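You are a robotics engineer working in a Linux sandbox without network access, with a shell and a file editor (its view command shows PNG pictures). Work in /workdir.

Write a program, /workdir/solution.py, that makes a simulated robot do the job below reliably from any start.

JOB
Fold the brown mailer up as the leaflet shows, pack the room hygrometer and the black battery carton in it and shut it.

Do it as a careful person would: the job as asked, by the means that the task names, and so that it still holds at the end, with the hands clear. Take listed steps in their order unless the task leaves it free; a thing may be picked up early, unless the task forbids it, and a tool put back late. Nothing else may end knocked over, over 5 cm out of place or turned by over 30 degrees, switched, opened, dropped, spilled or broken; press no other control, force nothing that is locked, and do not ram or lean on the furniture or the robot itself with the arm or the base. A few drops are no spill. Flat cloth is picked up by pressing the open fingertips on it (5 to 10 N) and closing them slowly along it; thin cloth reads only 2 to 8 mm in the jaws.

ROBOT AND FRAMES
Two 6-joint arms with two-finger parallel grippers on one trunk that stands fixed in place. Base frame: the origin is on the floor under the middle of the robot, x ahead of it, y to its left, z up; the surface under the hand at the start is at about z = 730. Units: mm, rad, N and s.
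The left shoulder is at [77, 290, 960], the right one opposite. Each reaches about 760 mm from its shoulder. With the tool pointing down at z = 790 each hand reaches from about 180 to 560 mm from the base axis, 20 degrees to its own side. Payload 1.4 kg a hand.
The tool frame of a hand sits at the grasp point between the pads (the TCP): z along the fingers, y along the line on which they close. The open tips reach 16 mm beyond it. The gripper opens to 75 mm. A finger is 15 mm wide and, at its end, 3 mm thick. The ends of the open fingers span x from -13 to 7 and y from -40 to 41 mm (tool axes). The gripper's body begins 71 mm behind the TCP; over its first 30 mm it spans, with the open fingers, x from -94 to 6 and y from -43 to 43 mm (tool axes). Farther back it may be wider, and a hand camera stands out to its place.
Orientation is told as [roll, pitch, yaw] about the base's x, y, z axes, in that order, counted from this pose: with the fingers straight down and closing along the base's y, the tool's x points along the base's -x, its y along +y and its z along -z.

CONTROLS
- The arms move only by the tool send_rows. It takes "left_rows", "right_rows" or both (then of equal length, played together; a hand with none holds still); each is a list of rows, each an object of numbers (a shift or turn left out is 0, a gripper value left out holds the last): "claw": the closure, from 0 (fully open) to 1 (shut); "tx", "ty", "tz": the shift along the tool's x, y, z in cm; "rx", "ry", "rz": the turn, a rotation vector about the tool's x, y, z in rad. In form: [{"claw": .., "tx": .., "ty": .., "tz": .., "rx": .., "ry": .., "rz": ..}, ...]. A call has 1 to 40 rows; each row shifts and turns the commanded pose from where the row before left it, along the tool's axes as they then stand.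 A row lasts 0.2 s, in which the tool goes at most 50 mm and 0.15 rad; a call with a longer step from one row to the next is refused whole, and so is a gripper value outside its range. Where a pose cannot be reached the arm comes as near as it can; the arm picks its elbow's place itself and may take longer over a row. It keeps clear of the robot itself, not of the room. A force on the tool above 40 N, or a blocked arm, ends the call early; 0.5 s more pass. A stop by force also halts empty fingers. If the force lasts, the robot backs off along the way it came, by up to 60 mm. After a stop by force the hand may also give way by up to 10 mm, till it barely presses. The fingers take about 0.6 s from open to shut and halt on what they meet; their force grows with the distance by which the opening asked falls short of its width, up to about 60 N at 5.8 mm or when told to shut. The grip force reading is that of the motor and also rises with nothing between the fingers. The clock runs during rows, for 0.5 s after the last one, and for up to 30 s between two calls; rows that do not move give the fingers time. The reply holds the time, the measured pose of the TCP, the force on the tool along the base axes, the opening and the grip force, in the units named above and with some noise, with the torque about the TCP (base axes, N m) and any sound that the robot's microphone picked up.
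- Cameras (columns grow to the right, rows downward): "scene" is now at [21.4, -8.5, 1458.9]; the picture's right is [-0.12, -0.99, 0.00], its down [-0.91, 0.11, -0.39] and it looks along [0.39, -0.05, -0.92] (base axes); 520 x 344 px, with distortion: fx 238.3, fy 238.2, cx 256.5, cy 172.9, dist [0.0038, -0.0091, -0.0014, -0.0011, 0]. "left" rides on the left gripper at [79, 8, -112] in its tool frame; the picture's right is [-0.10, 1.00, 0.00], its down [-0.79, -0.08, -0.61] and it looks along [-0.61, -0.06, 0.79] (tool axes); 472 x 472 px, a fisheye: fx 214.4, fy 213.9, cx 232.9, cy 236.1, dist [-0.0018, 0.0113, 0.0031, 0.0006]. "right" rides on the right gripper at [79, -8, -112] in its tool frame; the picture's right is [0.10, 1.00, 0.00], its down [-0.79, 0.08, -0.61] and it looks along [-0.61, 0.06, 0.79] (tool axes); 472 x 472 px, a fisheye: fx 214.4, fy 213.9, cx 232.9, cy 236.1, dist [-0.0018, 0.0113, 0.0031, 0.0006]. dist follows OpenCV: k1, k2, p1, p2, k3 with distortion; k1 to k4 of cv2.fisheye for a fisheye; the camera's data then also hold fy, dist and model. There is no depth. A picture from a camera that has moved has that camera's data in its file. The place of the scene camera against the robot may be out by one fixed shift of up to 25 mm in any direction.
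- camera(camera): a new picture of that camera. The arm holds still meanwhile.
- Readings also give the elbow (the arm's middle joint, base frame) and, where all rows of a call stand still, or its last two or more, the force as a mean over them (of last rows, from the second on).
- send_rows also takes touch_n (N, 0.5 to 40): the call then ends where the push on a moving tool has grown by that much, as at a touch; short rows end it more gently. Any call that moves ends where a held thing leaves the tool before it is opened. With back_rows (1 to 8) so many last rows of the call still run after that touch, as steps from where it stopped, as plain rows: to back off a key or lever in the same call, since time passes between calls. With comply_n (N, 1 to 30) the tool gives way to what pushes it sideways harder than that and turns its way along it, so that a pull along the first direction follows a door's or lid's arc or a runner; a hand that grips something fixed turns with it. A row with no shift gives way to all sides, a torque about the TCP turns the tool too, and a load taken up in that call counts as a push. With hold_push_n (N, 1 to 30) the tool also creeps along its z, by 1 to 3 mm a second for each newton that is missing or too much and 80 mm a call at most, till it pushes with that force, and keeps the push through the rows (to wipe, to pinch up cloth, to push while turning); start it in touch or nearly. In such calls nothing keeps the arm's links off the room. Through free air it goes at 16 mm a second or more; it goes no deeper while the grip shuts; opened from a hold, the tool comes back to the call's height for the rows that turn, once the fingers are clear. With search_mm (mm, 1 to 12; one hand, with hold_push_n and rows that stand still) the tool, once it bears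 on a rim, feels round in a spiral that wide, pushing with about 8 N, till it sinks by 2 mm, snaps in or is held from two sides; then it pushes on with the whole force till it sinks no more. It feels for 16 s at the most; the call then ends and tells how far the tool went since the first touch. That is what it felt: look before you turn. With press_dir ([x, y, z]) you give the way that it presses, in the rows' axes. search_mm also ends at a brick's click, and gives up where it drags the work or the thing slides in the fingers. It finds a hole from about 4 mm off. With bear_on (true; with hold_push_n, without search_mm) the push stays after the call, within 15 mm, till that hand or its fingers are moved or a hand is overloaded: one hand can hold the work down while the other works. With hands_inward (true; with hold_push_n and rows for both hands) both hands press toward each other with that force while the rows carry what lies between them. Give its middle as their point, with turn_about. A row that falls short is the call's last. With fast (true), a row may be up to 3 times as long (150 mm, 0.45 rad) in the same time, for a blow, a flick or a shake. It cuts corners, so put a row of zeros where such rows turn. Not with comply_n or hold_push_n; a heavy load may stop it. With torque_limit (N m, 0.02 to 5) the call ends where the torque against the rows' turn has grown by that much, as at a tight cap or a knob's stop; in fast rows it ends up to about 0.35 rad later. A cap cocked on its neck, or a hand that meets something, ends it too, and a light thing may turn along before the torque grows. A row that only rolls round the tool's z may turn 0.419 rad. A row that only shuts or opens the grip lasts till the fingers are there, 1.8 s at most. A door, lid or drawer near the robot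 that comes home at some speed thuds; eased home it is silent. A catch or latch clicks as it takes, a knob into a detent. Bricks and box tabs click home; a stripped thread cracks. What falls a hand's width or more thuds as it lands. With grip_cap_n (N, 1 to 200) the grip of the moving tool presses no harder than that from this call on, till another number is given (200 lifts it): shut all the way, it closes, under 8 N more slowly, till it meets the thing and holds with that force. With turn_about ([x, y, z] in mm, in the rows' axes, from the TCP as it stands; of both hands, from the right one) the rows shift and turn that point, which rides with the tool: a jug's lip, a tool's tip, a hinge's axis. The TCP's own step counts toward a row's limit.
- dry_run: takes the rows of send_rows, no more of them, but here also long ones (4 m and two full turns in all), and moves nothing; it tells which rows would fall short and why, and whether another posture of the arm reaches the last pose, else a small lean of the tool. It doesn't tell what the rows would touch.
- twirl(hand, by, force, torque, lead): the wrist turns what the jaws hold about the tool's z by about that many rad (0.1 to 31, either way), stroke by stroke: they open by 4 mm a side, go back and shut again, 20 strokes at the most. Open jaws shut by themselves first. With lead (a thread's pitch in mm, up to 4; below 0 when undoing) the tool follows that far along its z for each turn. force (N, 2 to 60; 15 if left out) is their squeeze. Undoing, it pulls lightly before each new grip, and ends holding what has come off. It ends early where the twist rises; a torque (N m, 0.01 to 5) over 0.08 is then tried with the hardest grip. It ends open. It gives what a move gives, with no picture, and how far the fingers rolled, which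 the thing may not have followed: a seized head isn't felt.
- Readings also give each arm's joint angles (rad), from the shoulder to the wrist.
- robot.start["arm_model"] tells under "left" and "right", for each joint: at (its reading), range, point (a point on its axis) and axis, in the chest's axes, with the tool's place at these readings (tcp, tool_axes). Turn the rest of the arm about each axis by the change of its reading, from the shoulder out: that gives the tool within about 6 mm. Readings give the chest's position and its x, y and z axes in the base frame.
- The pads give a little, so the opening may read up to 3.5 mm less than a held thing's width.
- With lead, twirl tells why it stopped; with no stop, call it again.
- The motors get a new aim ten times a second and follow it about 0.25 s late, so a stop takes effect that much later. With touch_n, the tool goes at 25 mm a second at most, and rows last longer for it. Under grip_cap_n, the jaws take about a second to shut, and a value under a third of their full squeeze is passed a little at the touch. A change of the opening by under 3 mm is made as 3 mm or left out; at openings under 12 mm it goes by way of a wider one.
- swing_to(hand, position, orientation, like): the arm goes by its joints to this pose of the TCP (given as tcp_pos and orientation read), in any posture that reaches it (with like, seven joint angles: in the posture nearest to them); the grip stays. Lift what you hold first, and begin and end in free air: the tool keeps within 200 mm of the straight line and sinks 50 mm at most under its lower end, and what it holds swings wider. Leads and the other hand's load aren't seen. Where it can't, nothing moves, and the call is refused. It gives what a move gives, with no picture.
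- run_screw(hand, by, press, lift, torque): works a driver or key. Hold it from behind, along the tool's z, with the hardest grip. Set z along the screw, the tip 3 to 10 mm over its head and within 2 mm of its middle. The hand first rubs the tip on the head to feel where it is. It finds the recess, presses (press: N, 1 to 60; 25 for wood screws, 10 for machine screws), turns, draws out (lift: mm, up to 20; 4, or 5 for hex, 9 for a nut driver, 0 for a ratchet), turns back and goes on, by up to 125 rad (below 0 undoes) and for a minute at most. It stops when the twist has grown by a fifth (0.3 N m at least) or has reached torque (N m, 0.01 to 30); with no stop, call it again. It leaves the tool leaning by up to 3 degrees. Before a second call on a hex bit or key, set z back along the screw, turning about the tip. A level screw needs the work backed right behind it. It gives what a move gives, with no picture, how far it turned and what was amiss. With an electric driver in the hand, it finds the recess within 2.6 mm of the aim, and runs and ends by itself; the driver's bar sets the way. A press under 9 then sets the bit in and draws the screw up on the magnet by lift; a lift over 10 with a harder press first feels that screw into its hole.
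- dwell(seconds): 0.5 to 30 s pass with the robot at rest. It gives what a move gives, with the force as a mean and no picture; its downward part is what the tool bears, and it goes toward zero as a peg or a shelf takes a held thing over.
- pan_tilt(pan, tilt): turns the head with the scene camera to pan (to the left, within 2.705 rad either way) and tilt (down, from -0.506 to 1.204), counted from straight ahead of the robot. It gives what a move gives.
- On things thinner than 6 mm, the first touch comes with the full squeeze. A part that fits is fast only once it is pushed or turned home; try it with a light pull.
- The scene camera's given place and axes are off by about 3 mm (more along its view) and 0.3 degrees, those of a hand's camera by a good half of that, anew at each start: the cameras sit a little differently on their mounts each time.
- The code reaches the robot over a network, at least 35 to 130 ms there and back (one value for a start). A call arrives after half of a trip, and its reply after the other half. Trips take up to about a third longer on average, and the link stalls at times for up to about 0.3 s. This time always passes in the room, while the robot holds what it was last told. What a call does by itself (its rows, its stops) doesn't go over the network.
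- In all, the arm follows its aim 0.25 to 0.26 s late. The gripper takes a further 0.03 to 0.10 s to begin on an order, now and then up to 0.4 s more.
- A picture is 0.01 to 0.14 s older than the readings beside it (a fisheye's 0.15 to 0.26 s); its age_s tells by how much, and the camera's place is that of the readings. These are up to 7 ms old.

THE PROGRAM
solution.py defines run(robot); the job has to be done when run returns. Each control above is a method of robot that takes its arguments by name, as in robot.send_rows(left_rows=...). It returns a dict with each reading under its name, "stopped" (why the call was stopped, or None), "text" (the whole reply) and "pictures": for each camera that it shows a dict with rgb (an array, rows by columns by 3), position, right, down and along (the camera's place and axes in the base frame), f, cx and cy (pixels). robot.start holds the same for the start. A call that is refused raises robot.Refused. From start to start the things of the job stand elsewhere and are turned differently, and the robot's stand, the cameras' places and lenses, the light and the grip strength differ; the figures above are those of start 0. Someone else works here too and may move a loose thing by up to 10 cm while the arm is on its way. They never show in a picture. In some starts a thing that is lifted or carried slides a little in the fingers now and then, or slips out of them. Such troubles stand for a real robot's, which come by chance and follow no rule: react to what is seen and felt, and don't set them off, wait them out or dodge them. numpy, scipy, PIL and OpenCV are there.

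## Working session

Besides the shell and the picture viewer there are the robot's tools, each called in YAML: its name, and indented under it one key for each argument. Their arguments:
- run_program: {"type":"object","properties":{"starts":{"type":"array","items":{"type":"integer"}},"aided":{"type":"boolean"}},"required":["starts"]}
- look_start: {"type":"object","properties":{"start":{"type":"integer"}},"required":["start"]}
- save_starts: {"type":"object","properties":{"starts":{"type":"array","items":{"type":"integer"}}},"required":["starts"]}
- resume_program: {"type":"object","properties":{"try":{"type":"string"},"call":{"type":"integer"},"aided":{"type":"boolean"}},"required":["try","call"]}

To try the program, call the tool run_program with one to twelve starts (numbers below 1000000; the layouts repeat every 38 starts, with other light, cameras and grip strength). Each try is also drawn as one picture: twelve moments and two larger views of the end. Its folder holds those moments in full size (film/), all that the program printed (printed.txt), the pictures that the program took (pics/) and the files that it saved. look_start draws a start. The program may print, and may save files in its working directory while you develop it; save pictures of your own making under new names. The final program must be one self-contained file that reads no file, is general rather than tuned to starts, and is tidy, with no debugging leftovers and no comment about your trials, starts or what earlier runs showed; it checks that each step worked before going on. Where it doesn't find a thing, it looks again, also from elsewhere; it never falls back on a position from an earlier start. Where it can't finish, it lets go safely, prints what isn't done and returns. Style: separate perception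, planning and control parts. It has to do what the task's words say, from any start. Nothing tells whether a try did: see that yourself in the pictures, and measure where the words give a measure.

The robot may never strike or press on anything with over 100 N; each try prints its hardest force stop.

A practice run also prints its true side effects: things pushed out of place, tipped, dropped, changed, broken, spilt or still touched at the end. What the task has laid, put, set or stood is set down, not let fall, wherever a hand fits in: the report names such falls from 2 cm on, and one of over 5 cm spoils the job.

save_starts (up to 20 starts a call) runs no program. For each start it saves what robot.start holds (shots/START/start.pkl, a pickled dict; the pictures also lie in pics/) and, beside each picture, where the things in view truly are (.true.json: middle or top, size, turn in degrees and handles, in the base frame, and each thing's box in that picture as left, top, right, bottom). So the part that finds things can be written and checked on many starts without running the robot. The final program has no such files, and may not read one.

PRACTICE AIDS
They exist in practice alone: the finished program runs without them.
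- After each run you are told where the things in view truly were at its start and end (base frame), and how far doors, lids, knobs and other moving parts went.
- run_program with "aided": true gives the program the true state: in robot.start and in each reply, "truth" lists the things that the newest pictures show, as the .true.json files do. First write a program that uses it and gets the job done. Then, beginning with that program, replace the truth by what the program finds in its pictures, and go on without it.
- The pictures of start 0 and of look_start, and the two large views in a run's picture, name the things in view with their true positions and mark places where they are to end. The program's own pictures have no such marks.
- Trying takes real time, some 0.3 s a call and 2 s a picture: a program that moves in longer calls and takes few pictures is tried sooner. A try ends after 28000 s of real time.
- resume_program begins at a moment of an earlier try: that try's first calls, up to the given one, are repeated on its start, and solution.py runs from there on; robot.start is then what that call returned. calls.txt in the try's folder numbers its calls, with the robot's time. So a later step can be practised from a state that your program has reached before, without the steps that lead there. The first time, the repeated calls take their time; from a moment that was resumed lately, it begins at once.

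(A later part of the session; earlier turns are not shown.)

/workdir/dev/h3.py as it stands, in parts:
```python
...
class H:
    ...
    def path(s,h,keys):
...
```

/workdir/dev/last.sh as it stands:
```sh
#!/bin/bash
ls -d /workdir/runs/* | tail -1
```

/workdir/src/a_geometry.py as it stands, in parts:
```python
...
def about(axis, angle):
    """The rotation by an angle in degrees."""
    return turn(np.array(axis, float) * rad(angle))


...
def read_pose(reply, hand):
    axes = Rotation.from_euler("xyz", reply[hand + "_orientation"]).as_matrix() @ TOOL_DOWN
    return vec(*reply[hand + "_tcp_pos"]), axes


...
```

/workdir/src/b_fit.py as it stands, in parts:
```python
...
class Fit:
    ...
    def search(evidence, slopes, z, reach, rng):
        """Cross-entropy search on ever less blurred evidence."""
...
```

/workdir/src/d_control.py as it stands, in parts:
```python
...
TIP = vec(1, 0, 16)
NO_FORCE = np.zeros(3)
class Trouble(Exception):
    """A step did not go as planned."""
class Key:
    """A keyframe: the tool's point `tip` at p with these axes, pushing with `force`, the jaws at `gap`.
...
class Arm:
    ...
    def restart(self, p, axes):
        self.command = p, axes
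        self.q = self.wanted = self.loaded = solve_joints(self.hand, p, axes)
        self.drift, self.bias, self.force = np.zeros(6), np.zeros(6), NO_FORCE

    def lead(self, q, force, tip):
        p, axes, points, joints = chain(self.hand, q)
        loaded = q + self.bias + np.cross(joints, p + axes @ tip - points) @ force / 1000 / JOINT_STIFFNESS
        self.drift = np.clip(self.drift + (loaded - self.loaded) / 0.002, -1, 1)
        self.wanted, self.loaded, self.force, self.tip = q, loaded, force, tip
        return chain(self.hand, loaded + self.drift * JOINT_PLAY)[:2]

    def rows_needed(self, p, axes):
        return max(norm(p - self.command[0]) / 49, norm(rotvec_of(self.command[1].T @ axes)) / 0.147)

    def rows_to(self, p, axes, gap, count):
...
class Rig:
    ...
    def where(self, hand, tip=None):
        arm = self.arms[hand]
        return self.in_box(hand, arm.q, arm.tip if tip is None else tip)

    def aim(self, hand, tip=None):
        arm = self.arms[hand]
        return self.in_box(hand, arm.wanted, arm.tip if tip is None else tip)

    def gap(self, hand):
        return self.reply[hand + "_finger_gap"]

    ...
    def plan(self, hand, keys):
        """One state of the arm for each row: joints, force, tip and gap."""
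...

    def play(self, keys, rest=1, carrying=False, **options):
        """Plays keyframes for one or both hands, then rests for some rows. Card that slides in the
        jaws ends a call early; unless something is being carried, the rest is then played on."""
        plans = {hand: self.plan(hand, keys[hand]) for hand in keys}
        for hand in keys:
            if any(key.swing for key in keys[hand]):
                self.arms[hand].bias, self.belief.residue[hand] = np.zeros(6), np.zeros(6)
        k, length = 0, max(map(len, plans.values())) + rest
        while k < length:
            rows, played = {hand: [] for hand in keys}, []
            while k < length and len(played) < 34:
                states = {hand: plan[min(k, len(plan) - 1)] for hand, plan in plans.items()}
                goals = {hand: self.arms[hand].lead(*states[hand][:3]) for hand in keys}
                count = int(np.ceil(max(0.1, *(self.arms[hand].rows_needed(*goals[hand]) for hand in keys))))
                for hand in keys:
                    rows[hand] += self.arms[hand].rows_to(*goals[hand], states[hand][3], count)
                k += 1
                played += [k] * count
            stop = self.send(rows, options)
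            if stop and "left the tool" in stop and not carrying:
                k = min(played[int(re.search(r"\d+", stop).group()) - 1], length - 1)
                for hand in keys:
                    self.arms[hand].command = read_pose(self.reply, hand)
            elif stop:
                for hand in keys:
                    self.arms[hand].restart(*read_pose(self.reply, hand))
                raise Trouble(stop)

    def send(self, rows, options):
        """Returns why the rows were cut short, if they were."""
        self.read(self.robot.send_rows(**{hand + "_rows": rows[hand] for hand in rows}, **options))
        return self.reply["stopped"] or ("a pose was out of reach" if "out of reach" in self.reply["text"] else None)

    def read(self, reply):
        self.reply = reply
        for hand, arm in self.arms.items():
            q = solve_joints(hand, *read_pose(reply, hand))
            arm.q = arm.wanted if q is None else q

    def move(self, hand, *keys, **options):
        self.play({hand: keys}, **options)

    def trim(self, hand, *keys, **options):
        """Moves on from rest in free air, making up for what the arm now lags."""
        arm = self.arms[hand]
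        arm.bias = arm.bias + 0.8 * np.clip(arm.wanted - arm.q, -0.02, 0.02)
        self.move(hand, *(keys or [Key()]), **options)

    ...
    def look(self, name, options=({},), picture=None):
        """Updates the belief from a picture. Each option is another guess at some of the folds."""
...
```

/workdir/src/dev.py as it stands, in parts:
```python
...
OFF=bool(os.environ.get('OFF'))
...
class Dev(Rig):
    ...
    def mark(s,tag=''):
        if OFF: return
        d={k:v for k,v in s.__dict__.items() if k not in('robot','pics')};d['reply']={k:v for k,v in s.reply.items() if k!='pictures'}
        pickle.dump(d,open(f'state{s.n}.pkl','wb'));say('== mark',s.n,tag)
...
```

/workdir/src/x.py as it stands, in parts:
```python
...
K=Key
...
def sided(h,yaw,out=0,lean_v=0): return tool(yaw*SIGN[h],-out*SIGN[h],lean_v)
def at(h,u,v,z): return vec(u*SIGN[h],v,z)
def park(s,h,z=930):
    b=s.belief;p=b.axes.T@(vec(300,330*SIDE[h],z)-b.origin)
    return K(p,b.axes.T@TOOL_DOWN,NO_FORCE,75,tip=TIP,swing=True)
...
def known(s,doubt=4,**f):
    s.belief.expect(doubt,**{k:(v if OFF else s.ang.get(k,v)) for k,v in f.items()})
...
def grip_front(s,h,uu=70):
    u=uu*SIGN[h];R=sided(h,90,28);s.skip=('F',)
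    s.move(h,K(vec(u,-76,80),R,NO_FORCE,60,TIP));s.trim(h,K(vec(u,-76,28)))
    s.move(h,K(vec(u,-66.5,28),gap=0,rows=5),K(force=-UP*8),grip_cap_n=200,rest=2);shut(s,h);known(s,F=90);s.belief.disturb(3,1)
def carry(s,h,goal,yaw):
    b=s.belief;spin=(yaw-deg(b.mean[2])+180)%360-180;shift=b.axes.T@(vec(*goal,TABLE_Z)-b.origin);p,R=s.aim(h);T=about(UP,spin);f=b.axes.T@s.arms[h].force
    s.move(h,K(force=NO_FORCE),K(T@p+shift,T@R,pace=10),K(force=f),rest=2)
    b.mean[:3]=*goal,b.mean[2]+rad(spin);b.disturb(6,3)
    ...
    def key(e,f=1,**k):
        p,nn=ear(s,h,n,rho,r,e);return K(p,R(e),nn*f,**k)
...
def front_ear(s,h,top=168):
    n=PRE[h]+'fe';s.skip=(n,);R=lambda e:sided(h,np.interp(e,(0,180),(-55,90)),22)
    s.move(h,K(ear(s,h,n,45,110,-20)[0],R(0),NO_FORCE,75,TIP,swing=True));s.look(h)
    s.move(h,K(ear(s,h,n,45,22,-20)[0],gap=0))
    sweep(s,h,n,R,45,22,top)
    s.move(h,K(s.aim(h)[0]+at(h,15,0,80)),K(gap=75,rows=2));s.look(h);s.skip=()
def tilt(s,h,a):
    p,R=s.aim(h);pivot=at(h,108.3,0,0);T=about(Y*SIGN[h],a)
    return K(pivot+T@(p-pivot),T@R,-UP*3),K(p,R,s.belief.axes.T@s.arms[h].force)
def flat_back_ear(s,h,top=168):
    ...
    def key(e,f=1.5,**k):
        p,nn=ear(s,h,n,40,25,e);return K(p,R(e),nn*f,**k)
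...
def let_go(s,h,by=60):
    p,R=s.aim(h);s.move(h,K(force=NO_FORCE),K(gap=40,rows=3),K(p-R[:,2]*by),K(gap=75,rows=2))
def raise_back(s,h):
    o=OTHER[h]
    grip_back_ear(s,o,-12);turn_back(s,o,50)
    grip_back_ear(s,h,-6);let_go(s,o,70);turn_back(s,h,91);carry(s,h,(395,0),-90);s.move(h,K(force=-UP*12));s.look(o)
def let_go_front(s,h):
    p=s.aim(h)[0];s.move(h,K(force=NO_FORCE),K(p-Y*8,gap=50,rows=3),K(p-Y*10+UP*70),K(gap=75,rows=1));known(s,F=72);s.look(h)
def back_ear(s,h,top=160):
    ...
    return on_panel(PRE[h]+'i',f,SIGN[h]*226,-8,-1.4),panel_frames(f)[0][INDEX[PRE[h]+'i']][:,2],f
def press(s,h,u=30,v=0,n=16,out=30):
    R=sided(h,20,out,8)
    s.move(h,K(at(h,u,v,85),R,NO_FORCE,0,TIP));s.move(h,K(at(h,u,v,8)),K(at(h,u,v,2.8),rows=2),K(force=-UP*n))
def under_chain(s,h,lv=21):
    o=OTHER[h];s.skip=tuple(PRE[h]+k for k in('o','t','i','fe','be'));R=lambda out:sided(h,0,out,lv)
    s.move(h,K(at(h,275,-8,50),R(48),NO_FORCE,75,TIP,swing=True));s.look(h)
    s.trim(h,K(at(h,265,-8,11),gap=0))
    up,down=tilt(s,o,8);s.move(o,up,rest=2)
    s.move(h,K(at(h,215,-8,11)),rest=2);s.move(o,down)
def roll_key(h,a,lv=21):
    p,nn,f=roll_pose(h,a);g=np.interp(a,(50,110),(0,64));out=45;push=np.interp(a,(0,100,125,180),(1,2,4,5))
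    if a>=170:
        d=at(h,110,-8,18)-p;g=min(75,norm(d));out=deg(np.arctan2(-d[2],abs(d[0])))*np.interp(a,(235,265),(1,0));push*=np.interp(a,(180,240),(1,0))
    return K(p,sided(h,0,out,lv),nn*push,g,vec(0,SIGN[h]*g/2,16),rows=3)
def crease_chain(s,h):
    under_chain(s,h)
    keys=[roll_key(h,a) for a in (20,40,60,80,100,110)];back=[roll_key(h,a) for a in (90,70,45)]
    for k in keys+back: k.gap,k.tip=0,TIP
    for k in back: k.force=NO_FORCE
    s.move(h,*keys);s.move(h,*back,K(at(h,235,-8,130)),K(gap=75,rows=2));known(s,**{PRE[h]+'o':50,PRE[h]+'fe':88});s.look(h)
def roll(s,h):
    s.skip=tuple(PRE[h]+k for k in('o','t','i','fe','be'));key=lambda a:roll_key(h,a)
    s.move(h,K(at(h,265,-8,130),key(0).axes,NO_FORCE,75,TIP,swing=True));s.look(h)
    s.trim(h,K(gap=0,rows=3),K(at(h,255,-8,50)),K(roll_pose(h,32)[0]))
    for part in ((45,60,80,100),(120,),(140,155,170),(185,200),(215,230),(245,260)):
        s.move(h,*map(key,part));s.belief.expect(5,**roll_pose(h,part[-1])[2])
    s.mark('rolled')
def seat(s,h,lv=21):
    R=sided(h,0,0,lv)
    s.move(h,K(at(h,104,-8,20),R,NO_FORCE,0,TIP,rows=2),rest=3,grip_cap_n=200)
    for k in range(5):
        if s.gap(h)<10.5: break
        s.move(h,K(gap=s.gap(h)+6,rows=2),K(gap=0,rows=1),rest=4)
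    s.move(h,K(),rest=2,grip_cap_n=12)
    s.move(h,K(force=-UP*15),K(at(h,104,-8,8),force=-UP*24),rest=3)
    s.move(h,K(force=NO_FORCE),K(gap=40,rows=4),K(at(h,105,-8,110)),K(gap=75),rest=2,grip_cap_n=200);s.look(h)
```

```bash
cd /workdir; python3 - <<'E'
d=open('src/d_control.py').read()
a=d.index('    def play(');b=d.index('    def send(')
d=d[:a]+'''    def play(self, keys, rest=1, carrying=False, **options):
        """Plays keyframes for one or both hands, then rests for some rows. Card that slides in the
        jaws ends a call early; unless something is being carried, the rest is then played on."""
        plans = {hand: self.plan(hand, keys[hand]) for hand in keys}
        for hand in keys:
            if any(key.swing for key in keys[hand]):
                self.arms[hand].bias, self.belief.residue[hand] = np.zeros(6), np.zeros(6)
        k, length = 0, max(map(len, plans.values())) + rest
        while k < length:
            rows, played = {hand: [] for hand in plans}, []
            while k < length and len(played) < 32:
                states = {hand: plan[min(k, len(plan) - 1)] for hand, plan in plans.items()}
                goals = {hand: self.arms[hand].lead(*states[hand][:3]) for hand in plans}
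                count = int(np.ceil(max(0.1, *(self.arms[hand].rows_needed(*goals[hand]) for hand in plans))))
                for hand in plans:
                    rows[hand] += self.arms[hand].rows_to(*goals[hand], states[hand][3], count)
                k += 1
                played += [k] * count
            stop = self.send(rows, options)
            if not stop:
                continue
            for hand, arm in self.arms.items():
                if hand in keys or self.reply["stopped"]:
                    arm.command = read_pose(self.reply, hand)
            if carrying or "left the tool" not in stop:
                for hand in keys:
                    self.arms[hand].restart(*read_pose(self.reply, hand))
                raise Trouble(stop)
            k, options = min(played[int(re.search(r"\\d+", stop).group()) - 1], length - 1), {}
            plans = {hand: plans.get(hand) or self.plan(hand, [Key()]) for hand in SIDE}

'''+d[b:]
open('src/d_control.py','w').write(d)
t=open('src/x.py').read()
a=t.index('def seat(')
t=t[:a]+'''def squeeze(s,h,v=-8,lv=21):
    s.move(h,K(at(h,104,v,max(20,s.where(h)[0][2]-4)),sided(h,0,0,lv),NO_FORCE,0,TIP,rows=2),rest=3,grip_cap_n=200)
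    for k in range(6):
        if s.gap(h)<10.5: break
        s.move(h,K(gap=s.gap(h)+6,rows=2),K(gap=0,rows=1),rest=4)
    for k in range(3):
        if OFF or s.reply[h+'_finger_force']>50: break
        s.move(h,K(),grip_cap_n=30);s.move(h,K(),rest=2,grip_cap_n=200)
def seat(s,h,H=0):
    s.move(h,K(s.where(h)[0],force=at(h,H/2,0,-8)),rest=2,grip_cap_n=12)
    p=s.aim(h)[0]
    s.move(h,K(force=at(h,H,0,-17)),K(p-UP*5,force=at(h,H,0,-24)),rest=3)
def leave_wall(s,h):
    s.move(h,K(force=NO_FORCE),K(gap=40,rows=4),K(at(h,105,-8,110)),K(gap=75),rest=2,grip_cap_n=200);s.look(h)
'''
open('src/x.py','w').write(t)
E
cat > solution.py <<'E'
import sys; sys.path.insert(0,'/workdir/src')
from x import *
@guard
def run(robot):
    s=Dev(robot,(54,107));h='left';o='right'
    roll(s,h);squeeze(s,h);s.mark('sq');let_go(s,o,70);known(s,F=82)
    s.move(o,K(vec(90,-76,110),sided(o,90,28),swing=True));s.look(o);grip_front(s,o,75);s.mark()
    s.move(h,K(),rest=2,grip_cap_n=14)
    p,R=s.aim(o);hinge=vec(p[0],-66.5,1.4);s.move(o,K(hinge+about(-X,5)@(p-hinge),about(-X,5)@R),rest=2)
    seat(s,h,6);s.look('scene');leave_wall(s,h)
E
OFF=1 python3 -c "import solution,dev;solution.run(None)" | grep -v fin
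```

```text
roll:155 PANEL 5 body lw -55,-8,76
roll:155 PANEL 5 body lw -56,-8,49
```

resume_program:
  try: "054_start24"
  call: 107
  aided: true

```text
start 24: the program ran to its end; ended at 272 s after 28 calls; force stops 0; side effects: pk box front is still touched; picture: runs/058_start24/film.png
truly, at the start (base frame, mm): brown mailer middle [359.0, 28.0, 731.0], turned -87.0 degrees; room hygrometer middle [452.0, 359.0, 740.0], turned 58.0 degrees; brown mailer inside top [363.0, 28.0, 733.0], turned -87.0 degrees; black battery carton middle [382.0, -278.0, 738.0], turned 76.0 degrees; brown mailer left wall top middle [348.0, 202.0, 731.0], turned to 0.0 degrees (shut 90.0, open 0.0); brown mailer left outer wall middle [351.0, 167.0, 731.0], turned to 0.0 degrees (shut 90.0, open 0.0); brown mailer left inner wall middle [346.0, 236.0, 731.0], turned to 0.0 degrees (shut 90.0, open 0.0); brown mailer left front ear middle [254.0, 156.0, 731.0], turned to -0.0 degrees (shut 90.0, open 0.0); brown mailer left back ear middle [447.0, 168.0, 731.0], turned to 0.0 degrees (shut 90.0, open 0.0); brown mailer right front ear middle [270.0, -113.0, 731.0], turned to -0.0 degrees (shut 90.0, open 0.0); brown mailer right wall top middle [369.0, -147.0, 731.0], turned to 0.0 degrees (shut 90.0, open 0.0); brown mailer right outer wall middle [367.0, -112.0, 731.0], turned to 0.0 degrees (shut 90.0, open 0.0); brown mailer right inner wall middle [371.0, -181.0, 731.0], turned to 0.0 degrees (shut 90.0, open 0.0); brown mailer right back ear middle [463.0, -101.0, 731.0], turned to 0.0 degrees (shut 90.0, open 0.0); brown mailer front wall middle [261.0, 22.0, 731.0], turned to 0.0 degrees (shut 90.0, open 0.0); brown mailer back wall middle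 [457.0, 34.0, 731.0], turned to -0.0 degrees (shut 90.0, open 0.0)
truly, at the end (base frame, mm): brown mailer middle [391.0, 10.0, 734.0], turned -83.0 degrees; room hygrometer middle [452.0, 359.0, 740.0], turned 58.0 degrees; brown mailer inside top [395.0, 10.0, 736.0], turned -83.0 degrees; black battery carton middle [382.0, -278.0, 738.0], turned 76.0 degrees; brown mailer right front ear middle [369.0, -106.0, 761.0], turned to 78.4 degrees (shut 90.0, open 0.0); brown mailer left wall top middle [377.0, 116.0, 803.0], turned to 43.1 degrees (shut 90.0, open 0.0); brown mailer left inner wall middle [381.0, 89.0, 786.0], turned to 84.7 degrees (shut 90.0, open 0.0); brown mailer front wall middle [326.0, 0.0, 766.0], turned to 91.6 degrees (shut 90.0, open 0.0); brown mailer left outer wall middle [377.0, 118.0, 769.0], turned to 87.5 degrees (shut 90.0, open 0.0); brown mailer left front ear middle [342.0, 108.0, 766.0], turned to 89.9 degrees (shut 90.0, open 0.0); brown mailer right outer wall middle [409.0, -129.0, 732.0], turned to 1.5 degrees (shut 90.0, open 0.0); brown mailer left back ear middle [420.0, 119.0, 772.0], turned to 89.0 degrees (shut 90.0, open 0.0); brown mailer left lid wing middle [468.0, 138.0, 864.0], turned to -1.4 degrees (shut 90.0, open 0.0); brown mailer right back ear middle [448.0, -90.0, 767.0], turned to 88.2 degrees (shut 90.0, open 0.0); brown mailer right wall top middle [414.0, -164.0, 732.0], turned to 0.0 degrees (shut 90.0, open 0.0); brown mailer lid middle [483.0, 19.0, 859.0], turned to -1.0 degrees (shut 90.0, open 0.0)
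truly, parts that move: brown mailer left wall top turns from 90 (shut) to 0 (open) degrees: 0 at the start, -0.6 to 61 on the way, 43.1 at the end; brown mailer left outer wall turns from 90 (shut) to 0 (open) degrees: 0 at the start, 0 to 90.5 on the way, 87.5 at the end; brown mailer left inner wall turns from 90 (shut) to 0 (open) degrees: 0 at the start, -0.4 to 125 on the way, 84.7 at the end; brown mailer left front ear turns from 90 (shut) to 0 (open) degrees: -0 at the start, -0 to 95.5 on the way, 89.9 at the end; brown mailer left back ear turns from 90 (shut) to 0 (open) degrees: 0 at the start, 0 to 91.2 on the way, 89 at the end; brown mailer right front ear turns from 90 (shut) to 0 (open) degrees: -0 at the start, -0 to 79.2 on the way, 78.4 at the end; brown mailer right wall top turns from 90 (shut) to 0 (open) degrees: 0 at the start, 0 to 0 on the way, 0 at the end; brown mailer right outer wall turns from 90 (shut) to 0 (open) degrees: 0 at the start, 0 to 1.5 on the way, 1.5 at the end
```

```bash
cd /workdir; d=$(sh dev/last.sh); cat $d/log.txt | cut -c1-150
```

```text
108 roll:152 l -267,-9,127 e-2,0,-3 F2,-3,0 g75 box-1,1,2,y1 L=-2 li=0 lt=-1  
109 LOOK l q0.51 c2 n70 tip -265,-8,126 box-0,1,2,y1 
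110 roll:153 l -212,-11,56 e2,-3,3 F-1,1,-2 g0/44 box-0,1,2,y1 lo=36  
111 roll:155 l -102,-13,121 e3,-5,2 F-1,-2,2 g53 box-0,1,2,y1 lbe=90 lfe=91 li=6 lo=90 lt=8  
112 roll:155 l -80,-13,113 e3,-5,0 F-3,-3,2 g64 box-0,1,2,y1 lfe=93 li=14 lt=24  
113 roll:155 l -62,-11,69 e-7,-3,-7 F-3,0,6 g75 box-0,1,1,y1 lbe=91 lfe=96 li=54 lt=39  
114 roll:155 l -59,-7,54 e-3,1,5 F-3,-1,4 g61 box1,1,1,y1 F=74 lbe=90 lfe=92 li=88 lt=24 lw=0  
115 roll:155 l -69,-4,48 e0,4,20 F-9,-6,16 g44/22 box1,1,1,y1 F=75 lfe=90 li=105 lt=18  
116 roll:155 l -83,-3,40 e9,5,22 r0,-3,-0 F-6,-4,13 g35/48 box1,1,1,y1 F=77 li=112 lt=24  
== mark 116 rolled
117 squeeze:158 l -96,-3,40 e8,5,4 r0,-2,1 F1,1,-2 g27/44 box1,2,2,y1 F=78 li=114 lt=32  
118 squeeze:161 l -100,-2,43 e4,6,8 F-1,2,-1 g18/43 box1,2,2,y1 F=80 li=117 lt=38 lw=-1  
119 squeeze:161 l -102,-1,45 e2,7,9 F-1,1,1 g14/47 box1,2,1,y1 F=81 li=118 lt=45  
120 squeeze:161 l -103,-1,45 e1,7,10 F-1,1,0 g9/48 box1,2,2,y1 F=82 li=125 lt=50  
121 squeeze:164 l -103,-1,45 e1,7,10 F-1,1,-0 g9/29 box1,2,2,y1 li=124 lt=52  
122 squeeze:164 l -103,-1,45 e1,7,10 F1,1,1 g8/58 box1,2,2,y1 lt=54  
== mark 122 sq
123 let_go:114 r 106,-14,82 e2,-1,-0 F0,2,-0 g75 box2,2,3,y1 B=89 F=83 li=123 lt=56 rbe=88 rfe=78  
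124 run:7 r 89,-75,110 e-1,1,1 F-2,1,-1 g75 box3,1,3,y1,t1 B=91  
125 LOOK r q0.56 c5 n73 tip 87,-77,108 box3,-0,3,y0,t1  F~86(83) rbe~94(88) lo~94(90) lt~88(56) li~75(123) lw~1(-1)
126 grip_fron:61 r 78,-78,77 e3,-2,-3 F1,1,2 g60 box3,-0,3,y0,t1   
127 grip_fron:61 r 75,-77,28 e0,-1,-0 F0,1,2 g60 box3,-0,3,y0,t1   
128 grip_fron:62 r 73,-66,28 e-2,0,0 r1,0,2 F1,-4,10 g3/58 box-1,5,3,y1,t2 li=122 lt=57  
== mark 128 
129 run:8 l -105,2,46 e-1,10,11 r1,-1,1 F-2,1,0 g9/15 box-1,5,3,y1,t2 li=121 lt=58  
130 run:9 r 73,-59,30 e-2,5,2 r3,0,2 F2,-6,10 g2/57 box-3,9,4,y2,t2 F=87 li=120 lt=60  
131 seat:166 l -111,5,44 e-5,1,-3 F1,-4,9 g9/16 box-3,9,2,y2,t1 F=89  
132 seat:168 l -118,1,16 e-12,-4,-26 r0,2,1 F7,2,13 g9/10 box-3,8,1,y2 F=91 li=119 lt=61  
133 LOOK s q0.64 c5 n45 box-0,5,1,y1  F~74(91) lt~56(61) li~123(119)
134 leave_wal:170 l -103,-7,113 e2,1,3 F0,0,-2 g75 box-4,3,4,y1,t1 B=78 F=92 L=-1 lbe=89 li=85 lo=88 lt=43 ro=2  
135 LOOK l q0.52 c3 n59 tip -100,-9,112 box-2,1,4,y1,t1  B~90(78) lt~61(43) li~119(85)
```

```bash
cd /workdir; python3 - <<'E'
t=open('src/x.py').read()
a=t.index('def press(');b=t.index('def under_chain')
t=t[:a]+'''def firm(s,h):
    for k in range(3):
        if OFF or s.reply[h+'_finger_force']>50: break
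        s.move(h,K(),grip_cap_n=25);s.move(h,K(),rest=2,grip_cap_n=200)
def clamp_ears(s,h):
    o=OTHER[h];s.skip=(PRE[h]+'fe',PRE[h]+'be');R=sided(h,0,0,22);p=at(h,105,3,14)
    s.move(h,K(p-R[:,2]*95,R,NO_FORCE,75,TIP,swing=True));s.look(h)
    s.trim(h,K(p,gap=40),K(gap=0,rows=5),rest=4,grip_cap_n=12);s.move(h,K(force=-UP*8))
    let_go(s,o,70);s.move(o,K(at(o,90,-76,110),sided(o,90,28),swing=True));s.look(o);grip_front(s,o,75);s.mark('clamp')
    p,R=s.aim(o);hinge=vec(p[0],-66.5,1.4);s.move(o,K(hinge+about(-X,6)@(p-hinge),about(-X,6)@R),rest=2)
    s.move(h,K(),rest=2,grip_cap_n=200);firm(s,h)
    let_go_front(s,o,90)
'''+t[b:]
t=t.replace("def let_go_front(s,h):","def let_go_front(s,h,F=72):").replace("known(s,F=72)","known(s,F=F)")
a=t.index('def crease_chain');b=t.index("    for part in ((45")
t=t[:a]+'''def roll(s,h):
    under_chain(s,h);key=lambda a:roll_key(h,a);o=OTHER[h];down,level=tilt(s,o,-3);down.force=-UP*10;s.move(o,down)
'''+t[b:].replace("((45,60,80,100),(120,)","((20,40,60),(80,100,120)").replace("s.mark('rolled')","s.move(o,level);s.mark('rolled')")
t=t.replace("""    for k in range(3):
        if OFF or s.reply[h+'_finger_force']>50: break
        s.move(h,K(),grip_cap_n=30);s.move(h,K(),rest=2,grip_cap_n=200)
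""","    firm(s,h)\n")
t+='''def hold_wall(s,h):
    s.move(h,K(at(h,104.5,-8,14),force=NO_FORCE,gap=30,rows=4),K(gap=0,rows=3),K(force=-UP*8),rest=3,grip_cap_n=200);firm(s,h)
'''
open('src/x.py','w').write(t)
E
cat > solution.py <<'E'
import sys; sys.path.insert(0,'/workdir/src')
from x import *
@guard
def run(robot):
    s=Dev(robot,(45,41))
    front_ear(s,'right');flat_back_ear(s,'right')
    let_go_front(s,'left');s.move('left',park(s,'left'));grip_front(s,'right')
    front_ear(s,'left');flat_back_ear(s,'left');carry(s,'right',(350,25),-90);let_go_front(s,'right');s.mark('ears')
    raise_back(s,'right');s.mark('B')
    clamp_ears(s,'left');s.mark('clamped')
    roll(s,'right');squeeze(s,'right');seat(s,'right');hold_wall(s,'right');s.mark('right')
    let_go(s,'left',100);roll(s,'left');squeeze(s,'left');seat(s,'left');leave_wall(s,'left');s.mark('left')
E
sed -i "s/carry(s,h,(395,0),-90)/carry(s,h,(392,25),-90)/" src/x.py
OFF=1 python3 -c "import solution,dev;solution.run(None)" | grep -v fin
```

```text
sweep:78 clear 62,7,63 62,-53,23
lean -6
lean -6
clamp_ear:137 PANEL 4 body lw -105,3,14
clamp_ear:137 PANEL 4 body lw -105,3,14
seat:167 clear 14,107,92 104,-8,15
roll:156 PANEL 6 body lw -55,-8,76
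roll:156 PANEL 6 body lw -56,-8,49
```

```bash
cd /workdir; cat solution.py; echo ------; cat src/x.py
```

```text
import sys; sys.path.insert(0,'/workdir/src')
from x import *
@guard
def run(robot):
    s=Dev(robot,(45,41))
    front_ear(s,'right');flat_back_ear(s,'right')
    let_go_front(s,'left');s.move('left',park(s,'left'));grip_front(s,'right')
    front_ear(s,'left');flat_back_ear(s,'left');carry(s,'right',(350,25),-90);let_go_front(s,'right');s.mark('ears')
    raise_back(s,'right');s.mark('B')
    clamp_ears(s,'left');s.mark('clamped')
    roll(s,'right');squeeze(s,'right');seat(s,'right');hold_wall(s,'right');s.mark('right')
    let_go(s,'left',100);roll(s,'left');squeeze(s,'left');seat(s,'left');leave_wall(s,'left');s.mark('left')
------
from dev import *
K=Key
SIGN={'left':-1.0,'right':1.0};PRE={'left':'l','right':'r'}
def sided(h,yaw,out=0,lean_v=0): return tool(yaw*SIGN[h],-out*SIGN[h],lean_v)
def at(h,u,v,z): return vec(u*SIGN[h],v,z)
def park(s,h,z=930):
    b=s.belief;p=b.axes.T@(vec(300,330*SIDE[h],z)-b.origin)
    return K(p,b.axes.T@TOOL_DOWN,NO_FORCE,75,tip=TIP,swing=True)
def wallpt(u,r,th,off=0,sv=-1):
    return vec(u,sv*(66.5+r*np.cos(rad(th))-off*np.sin(rad(th))),1.4+r*np.sin(rad(th))+off*np.cos(rad(th)))
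def known(s,doubt=4,**f):
    s.belief.expect(doubt,**{k:(v if OFF else s.ang.get(k,v)) for k,v in f.items()})
def drag(s,goal,yaw):
    b=s.belief;spin=(yaw-deg(b.mean[2])+180)%360-180;shift=b.axes.T@(vec(*goal,TABLE_Z)-b.origin);base=b.axes.T@about(UP,-90)
    mid=base@vec(0,np.clip(370-(b.origin[0]+goal[0])/2,-30,40),0)
    P={h:mid+about(UP,-spin/2)@base@at(h,112,0,2.8) for h in SIDE}
    s.play({h:[K(P[h]+UP*50,base@sided(h,60,14,8),NO_FORCE,75,TIP,swing=True)] for h in SIDE})
    for h in SIDE: s.look(h)
    s.play({h:[K(P[h]+UP*8,gap=0),K(P[h],rows=2),K(force=-UP*6)] for h in SIDE})
    n=int(max(2,norm(shift)/15,abs(spin)/5));path=lambda h,t:about(UP,spin*t)@P[h]+shift*t
    s.play({h:[K(path(h,k/n),force=3.6*unit(path(h,k/n)-path(h,(k-1)/n))-UP*6,rows=1) for k in range(1,n+1)] for h in SIDE},rest=2)
    s.play({h:[K(s.where(h)[0]*vec(1,1,0)+UP*2.8,force=-UP*3,rows=2),K(s.where(h)[0]*vec(1,1,0)+UP*60,force=NO_FORCE),K(gap=75,rows=2)] for h in SIDE})
    b.mean[:3]=*goal,b.mean[2]+rad(spin);b.disturb(8,3)
    for h in SIDE: s.look(h)
def pinch(s,h,u,top=42,dn=22,cap=17):
    out=-Y;axis=np.cross(out,UP);R0=sided(h,90,15);sg=-np.sign(R0[:,1]@out);R=lambda a:about(axis,a)@R0
    F=s.belief.folds['F'];gap=63*np.cos(rad(F))+5;edge=vec(u,-66.5-63*np.cos(rad(F)),0);lean=-4
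    s.move(h,K(edge+out*14+UP*30,R(lean),NO_FORCE,75,vec(6,-sg*37.5,16),swing=True));s.look(h)
    s.trim(h,K(edge+out*8+UP*12,gap=gap,tip=vec(6,-sg*gap/2,16)))
    s.move(h,K(edge+out*8,rows=2),K(force=-UP*6,rows=2),K(edge-out*9,force=-UP*6-out*5,rows=4),K(force=-UP*dn-out*5),K(force=-UP*dn,rows=1))
    m=lambda:0 if OFF else s.torque(h)@axis
    o=f'   lean {lean}:{m():.2f}'
    for k in range(12):
        if m()<.1: break
        lean+=.6;s.move(h,K(axes=R(lean)));o+=f' {lean:.1f}:{m():.2f}'
    say(o)
    s.move(h,K(gap=0,rows=1),rest=1,grip_cap_n=7)
    pg=vec(6,sg*(gap if OFF else s.gap(h))/2,16);p1=s.aim(h,pg)[0]
    s.move(h,K(p1,R(lean+3),tip=pg,rows=2),rest=0)
    s.move(h,K(p1,R(lean+10),rows=3),grip_cap_n=cap,rest=0)
    s.move(h,K(p1,R(lean+top)),rest=0)
    if F<9:
        s.move(h,K(p1,gap=75,tip=vec(6,sg*37.5,16),force=-UP*12,rows=2),K(p1+UP*20,force=NO_FORCE),K(p1+UP*45,R(5)))
        known(s,F=.55*(top+F)-11);s.belief.disturb(6,2);see(s,h);return
    d=63*np.sin(rad(F))-1;lam=lean+top+3;s.skip=('F',);off=p1-vec(u,-66.5,2.8)
    def st(g): return K(wallpt(u,63-np.hypot(g,d),lam+deg(np.arctan2(d,g)),1.4)+off*vec(1,0,0),R(lean+top),-UP*7,g,vec(6,sg*g/2,16),rows=2)
    s.move(h,K(force=-UP*10,gap=54,tip=vec(6,sg*27,16),rows=2))
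    s.move(h,*map(st,(42,30,20,12,6,0)),grip_cap_n=200,rest=3)
    s.move(h,K(wallpt(u,63-d,105),R(15)),K(wallpt(u,63-d,85),R(0),-UP*2),K(gap=50,rows=2),K(wallpt(u,85,90),force=NO_FORCE),K(gap=75,rows=1))
    known(s,F=65);s.belief.disturb(12,3);see(s,h);s.skip=()
def see(s,h):
    for name,doubt in ((h,0),(h,15),('scene',25)):
        s.belief.disturb(doubt,doubt/4);fit=s.look(name)
        if OFF or fit.quality>.33: break
def shut(s,h,cap=200):
    for k in range(4):
        if OFF or s.gap(h)<4.5 and s.reply[h+'_finger_force']>.6*min(cap,55): return
        s.move(h,*([K(gap=9,rows=2)] if s.gap(h)<4.5 else []),K(gap=0,rows=1),rest=3,grip_cap_n=cap)
def grip_front(s,h,uu=70):
    u=uu*SIGN[h];R=sided(h,90,28);s.skip=('F',)
    s.move(h,K(vec(u,-76,80),R,NO_FORCE,60,TIP));s.trim(h,K(vec(u,-76,28)))
    s.move(h,K(vec(u,-66.5,28),gap=0,rows=5),K(force=-UP*8),grip_cap_n=200,rest=2);shut(s,h);known(s,F=90);s.belief.disturb(3,1)
def carry(s,h,goal,yaw):
    b=s.belief;spin=(yaw-deg(b.mean[2])+180)%360-180;shift=b.axes.T@(vec(*goal,TABLE_Z)-b.origin);p,R=s.aim(h);T=about(UP,spin);f=b.axes.T@s.arms[h].force
    s.move(h,K(force=NO_FORCE),K(T@p+shift,T@R,pace=10),K(force=f),rest=2)
    b.mean[:3]=*goal,b.mean[2]+rad(spin);b.disturb(6,3)
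def overfold(s,h,top=48):
    p,R=s.aim(h);hinge=vec(p[0],-66.5,1.4);go=lambda a:K(hinge+about(-X,a)@(p-hinge),about(-X,a)@R)
    top=max(a for a in range(0,top+1,2) if joint_margin(s.joints(h,go(a).p,go(a).axes))>.04);say('top',top)
    s.move(h,go(20),go(top),rest=2);s.move(h,go(20),go(0))
def ear(s,h,name,rho,r,e,off=-4.5):
    sv=-1 if name[1]=='f' else 1;f={**s.belief.folds,name:e}
    p=on_panel(name,f,SIGN[h]*(104.9+rho),sv*(66.5+r),off);return p,panel_frames(f)[0][INDEX[name]][:,2]
def sweep(s,h,n,R,rho,r,top):
    def key(e,f=1,**k):
        p,nn=ear(s,h,n,rho,r,e);return K(p,R(e),nn*f,**k)
    es=np.linspace(0,top,9)
    s.move(h,*map(key,es),rest=2)
    s.move(h,*[key(e,0) for e in np.linspace(top,.5*top-20,5)[1:]])
    known(s,**{n:.5*top})
def front_ear(s,h,top=168):
    n=PRE[h]+'fe';s.skip=(n,);R=lambda e:sided(h,np.interp(e,(0,180),(-55,90)),22)
    s.move(h,K(ear(s,h,n,45,110,-20)[0],R(0),NO_FORCE,75,TIP,swing=True));s.look(h)
    s.move(h,K(ear(s,h,n,45,22,-20)[0],gap=0))
    sweep(s,h,n,R,45,22,top)
    s.move(h,K(s.aim(h)[0]+at(h,15,0,80)),K(gap=75,rows=2));s.look(h);s.skip=()
def tilt(s,h,a):
    p,R=s.aim(h);pivot=at(h,108.3,0,0);T=about(Y*SIGN[h],a)
    return K(pivot+T@(p-pivot),T@R,-UP*3),K(p,R,s.belief.axes.T@s.arms[h].force)
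def flat_back_ear(s,h,top=168):
    n=PRE[h]+'be';o=OTHER[h];s.skip=(n,);R=lambda e:sided(h,0,np.interp(e,(90,170),(48,25)),0)
    s.move(h,K(at(h,205,92,45),R(0),NO_FORCE,75,TIP,swing=True));s.look(h)
    s.trim(h,K(at(h,195,92,11),gap=0))
    up,down=tilt(s,o,10);s.move(o,up,rest=2)
    s.move(h,K(at(h,143,92,11)),rest=2);s.move(o,down)
    def key(e,f=1.5,**k):
        p,nn=ear(s,h,n,40,25,e);return K(p,R(e),nn*f,**k)
    es=np.linspace(25,top,8)
    s.move(h,*map(key,es),key(top,3),rest=2)
    s.move(h,*[key(e,0) for e in (140,115,90,65)],K(at(h,135,90,100)),K(gap=75,rows=2))
    known(s,**{n:.5*top});s.look(h);s.skip=()
def grip_back_ear(s,h,lean):
    n=PRE[h]+'be';s.skip=(n,PRE[h]+'fe');tip=vec(-2,0,6)
    def pose(e=None):
        f=dict(s.belief.folds);f[n]=e or f[n];return on_panel(n,f,SIGN[h]*(104.9+42),66.5+24)
    lean=next(l for l in range(lean,30,2) if joint_margin(s.joints(h,pose()+UP*42,sided(h,0,-3,l),tip))>.12);R=sided(h,0,-3,lean);say('lean',lean)
    s.move(h,K(pose()+UP*42,R,NO_FORCE,75,tip,swing=True));s.look(h)
    s.trim(h,K(pose(),gap=50),K(pose(90),gap=10,rows=4));shut(s,h);s.move(h,K(force=-UP*8));known(s,**{n:90})
def turn_back(s,h,B):
    p,R=s.aim(h);hinge=vec(p[0],66.5,1.4);by=B-s.belief.folds['B'];n=int(abs(by)/10+1)
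    s.move(h,*[K(hinge+about(X,a)@(p-hinge),about(X,a)@R) for a in np.linspace(0,by,n+1)[1:]],rest=2)
    known(s,B=B);s.belief.disturb(5,2)
def let_go(s,h,by=60):
    p,R=s.aim(h);s.move(h,K(force=NO_FORCE),K(gap=40,rows=3),K(p-R[:,2]*by),K(gap=75,rows=2))
def raise_back(s,h):
    o=OTHER[h]
    grip_back_ear(s,o,-12);turn_back(s,o,50)
    grip_back_ear(s,h,-6);let_go(s,o,70);turn_back(s,h,91);carry(s,h,(392,25),-90);s.move(h,K(force=-UP*12));s.look(o)
def let_go_front(s,h,F=72):
    p=s.aim(h)[0];s.move(h,K(force=NO_FORCE),K(p-Y*8,gap=50,rows=3),K(p-Y*10+UP*70),K(gap=75,rows=1));known(s,F=F);s.look(h)
def back_ear(s,h,top=160):
    n=PRE[h]+'be';s.skip=(n,);R=lambda e:sided(h,np.interp(e,(20,120),(0,70)),np.interp(e,(60,150),(48,30)),np.interp(e,(0,90),(0,25)))
    s.move(h,K(at(h,205,85,60),R(0),NO_FORCE,75,TIP,swing=True));s.look(h)
    s.move(h,K(at(h,190,85,35),gap=0),K(ear(s,h,n,45,32,-18)[0]))
    sweep(s,h,n,R,45,32,top)
    s.move(h,K(at(h,175,25,70)),K(gap=75,rows=2));s.look(h);s.skip=()
def roll_pose(h,a):
    o=np.interp(a,(0,50,104),(0,36,90));t=np.interp(a,(0,50,104,195,270),(0,7,7,95,90));f={PRE[h]+'o':o,PRE[h]+'t':t,PRE[h]+'i':a-o-t}
    return on_panel(PRE[h]+'i',f,SIGN[h]*226,-8,-1.4),panel_frames(f)[0][INDEX[PRE[h]+'i']][:,2],f
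def firm(s,h):
    for k in range(3):
        if OFF or s.reply[h+'_finger_force']>50: break
        s.move(h,K(),grip_cap_n=25);s.move(h,K(),rest=2,grip_cap_n=200)
def clamp_ears(s,h):
    o=OTHER[h];s.skip=(PRE[h]+'fe',PRE[h]+'be');R=sided(h,0,0,22);p=at(h,105,3,14)
    s.move(h,K(p-R[:,2]*95,R,NO_FORCE,75,TIP,swing=True));s.look(h)
    s.trim(h,K(p,gap=40),K(gap=0,rows=5),rest=4,grip_cap_n=12);s.move(h,K(force=-UP*8))
    let_go(s,o,70);s.move(o,K(at(o,90,-76,110),sided(o,90,28),swing=True));s.look(o);grip_front(s,o,75);s.mark('clamp')
    p,R=s.aim(o);hinge=vec(p[0],-66.5,1.4);s.move(o,K(hinge+about(-X,6)@(p-hinge),about(-X,6)@R),rest=2)
    s.move(h,K(),rest=2,grip_cap_n=200);firm(s,h)
    let_go_front(s,o,90)
def under_chain(s,h,lv=21):
    o=OTHER[h];s.skip=tuple(PRE[h]+k for k in('o','t','i','fe','be'));R=lambda out:sided(h,0,out,lv)
    s.move(h,K(at(h,275,-8,50),R(48),NO_FORCE,75,TIP,swing=True));s.look(h)
    s.trim(h,K(at(h,265,-8,11),gap=0))
    up,down=tilt(s,o,8);s.move(o,up,rest=2)
    s.move(h,K(at(h,215,-8,11)),rest=2);s.move(o,down)
def roll_key(h,a,lv=21):
    p,nn,f=roll_pose(h,a);g=np.interp(a,(50,110),(0,64));out=45;push=np.interp(a,(0,100,125,180),(1,2,4,5))
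    if a>=170:
        d=at(h,110,-8,18)-p;g=min(75,norm(d));out=deg(np.arctan2(-d[2],abs(d[0])))*np.interp(a,(235,265),(1,0));push*=np.interp(a,(180,240),(1,0))
    return K(p,sided(h,0,out,lv),nn*push,g,vec(0,SIGN[h]*g/2,16),rows=3)
def roll(s,h):
    under_chain(s,h);key=lambda a:roll_key(h,a);o=OTHER[h];down,level=tilt(s,o,-3);down.force=-UP*10;s.move(o,down)
    for part in ((20,40,60),(80,100,120),(140,155,170),(185,200),(215,230),(245,260)):
        s.move(h,*map(key,part));s.belief.expect(5,**roll_pose(h,part[-1])[2])
    s.move(o,level);s.mark('rolled')
def squeeze(s,h,v=-8,lv=21):
    s.move(h,K(at(h,104,v,max(20,s.where(h)[0][2]-4)),sided(h,0,0,lv),NO_FORCE,0,TIP,rows=2),rest=3,grip_cap_n=200)
    for k in range(6):
        if s.gap(h)<10.5: break
        s.move(h,K(gap=s.gap(h)+6,rows=2),K(gap=0,rows=1),rest=4)
    firm(s,h)
def seat(s,h,H=0):
    s.move(h,K(s.where(h)[0],force=at(h,H/2,0,-8)),rest=2,grip_cap_n=12)
    p=s.aim(h)[0]
    s.move(h,K(force=at(h,H,0,-17)),K(p-UP*5,force=at(h,H,0,-24)),rest=3)
def leave_wall(s,h):
    s.move(h,K(force=NO_FORCE),K(gap=40,rows=4),K(at(h,105,-8,110)),K(gap=75),rest=2,grip_cap_n=200);s.look(h)
def hold_wall(s,h):
    s.move(h,K(at(h,104.5,-8,14),force=NO_FORCE,gap=30,rows=4),K(gap=0,rows=3),K(force=-UP*8),rest=3,grip_cap_n=200);firm(s,h)
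```

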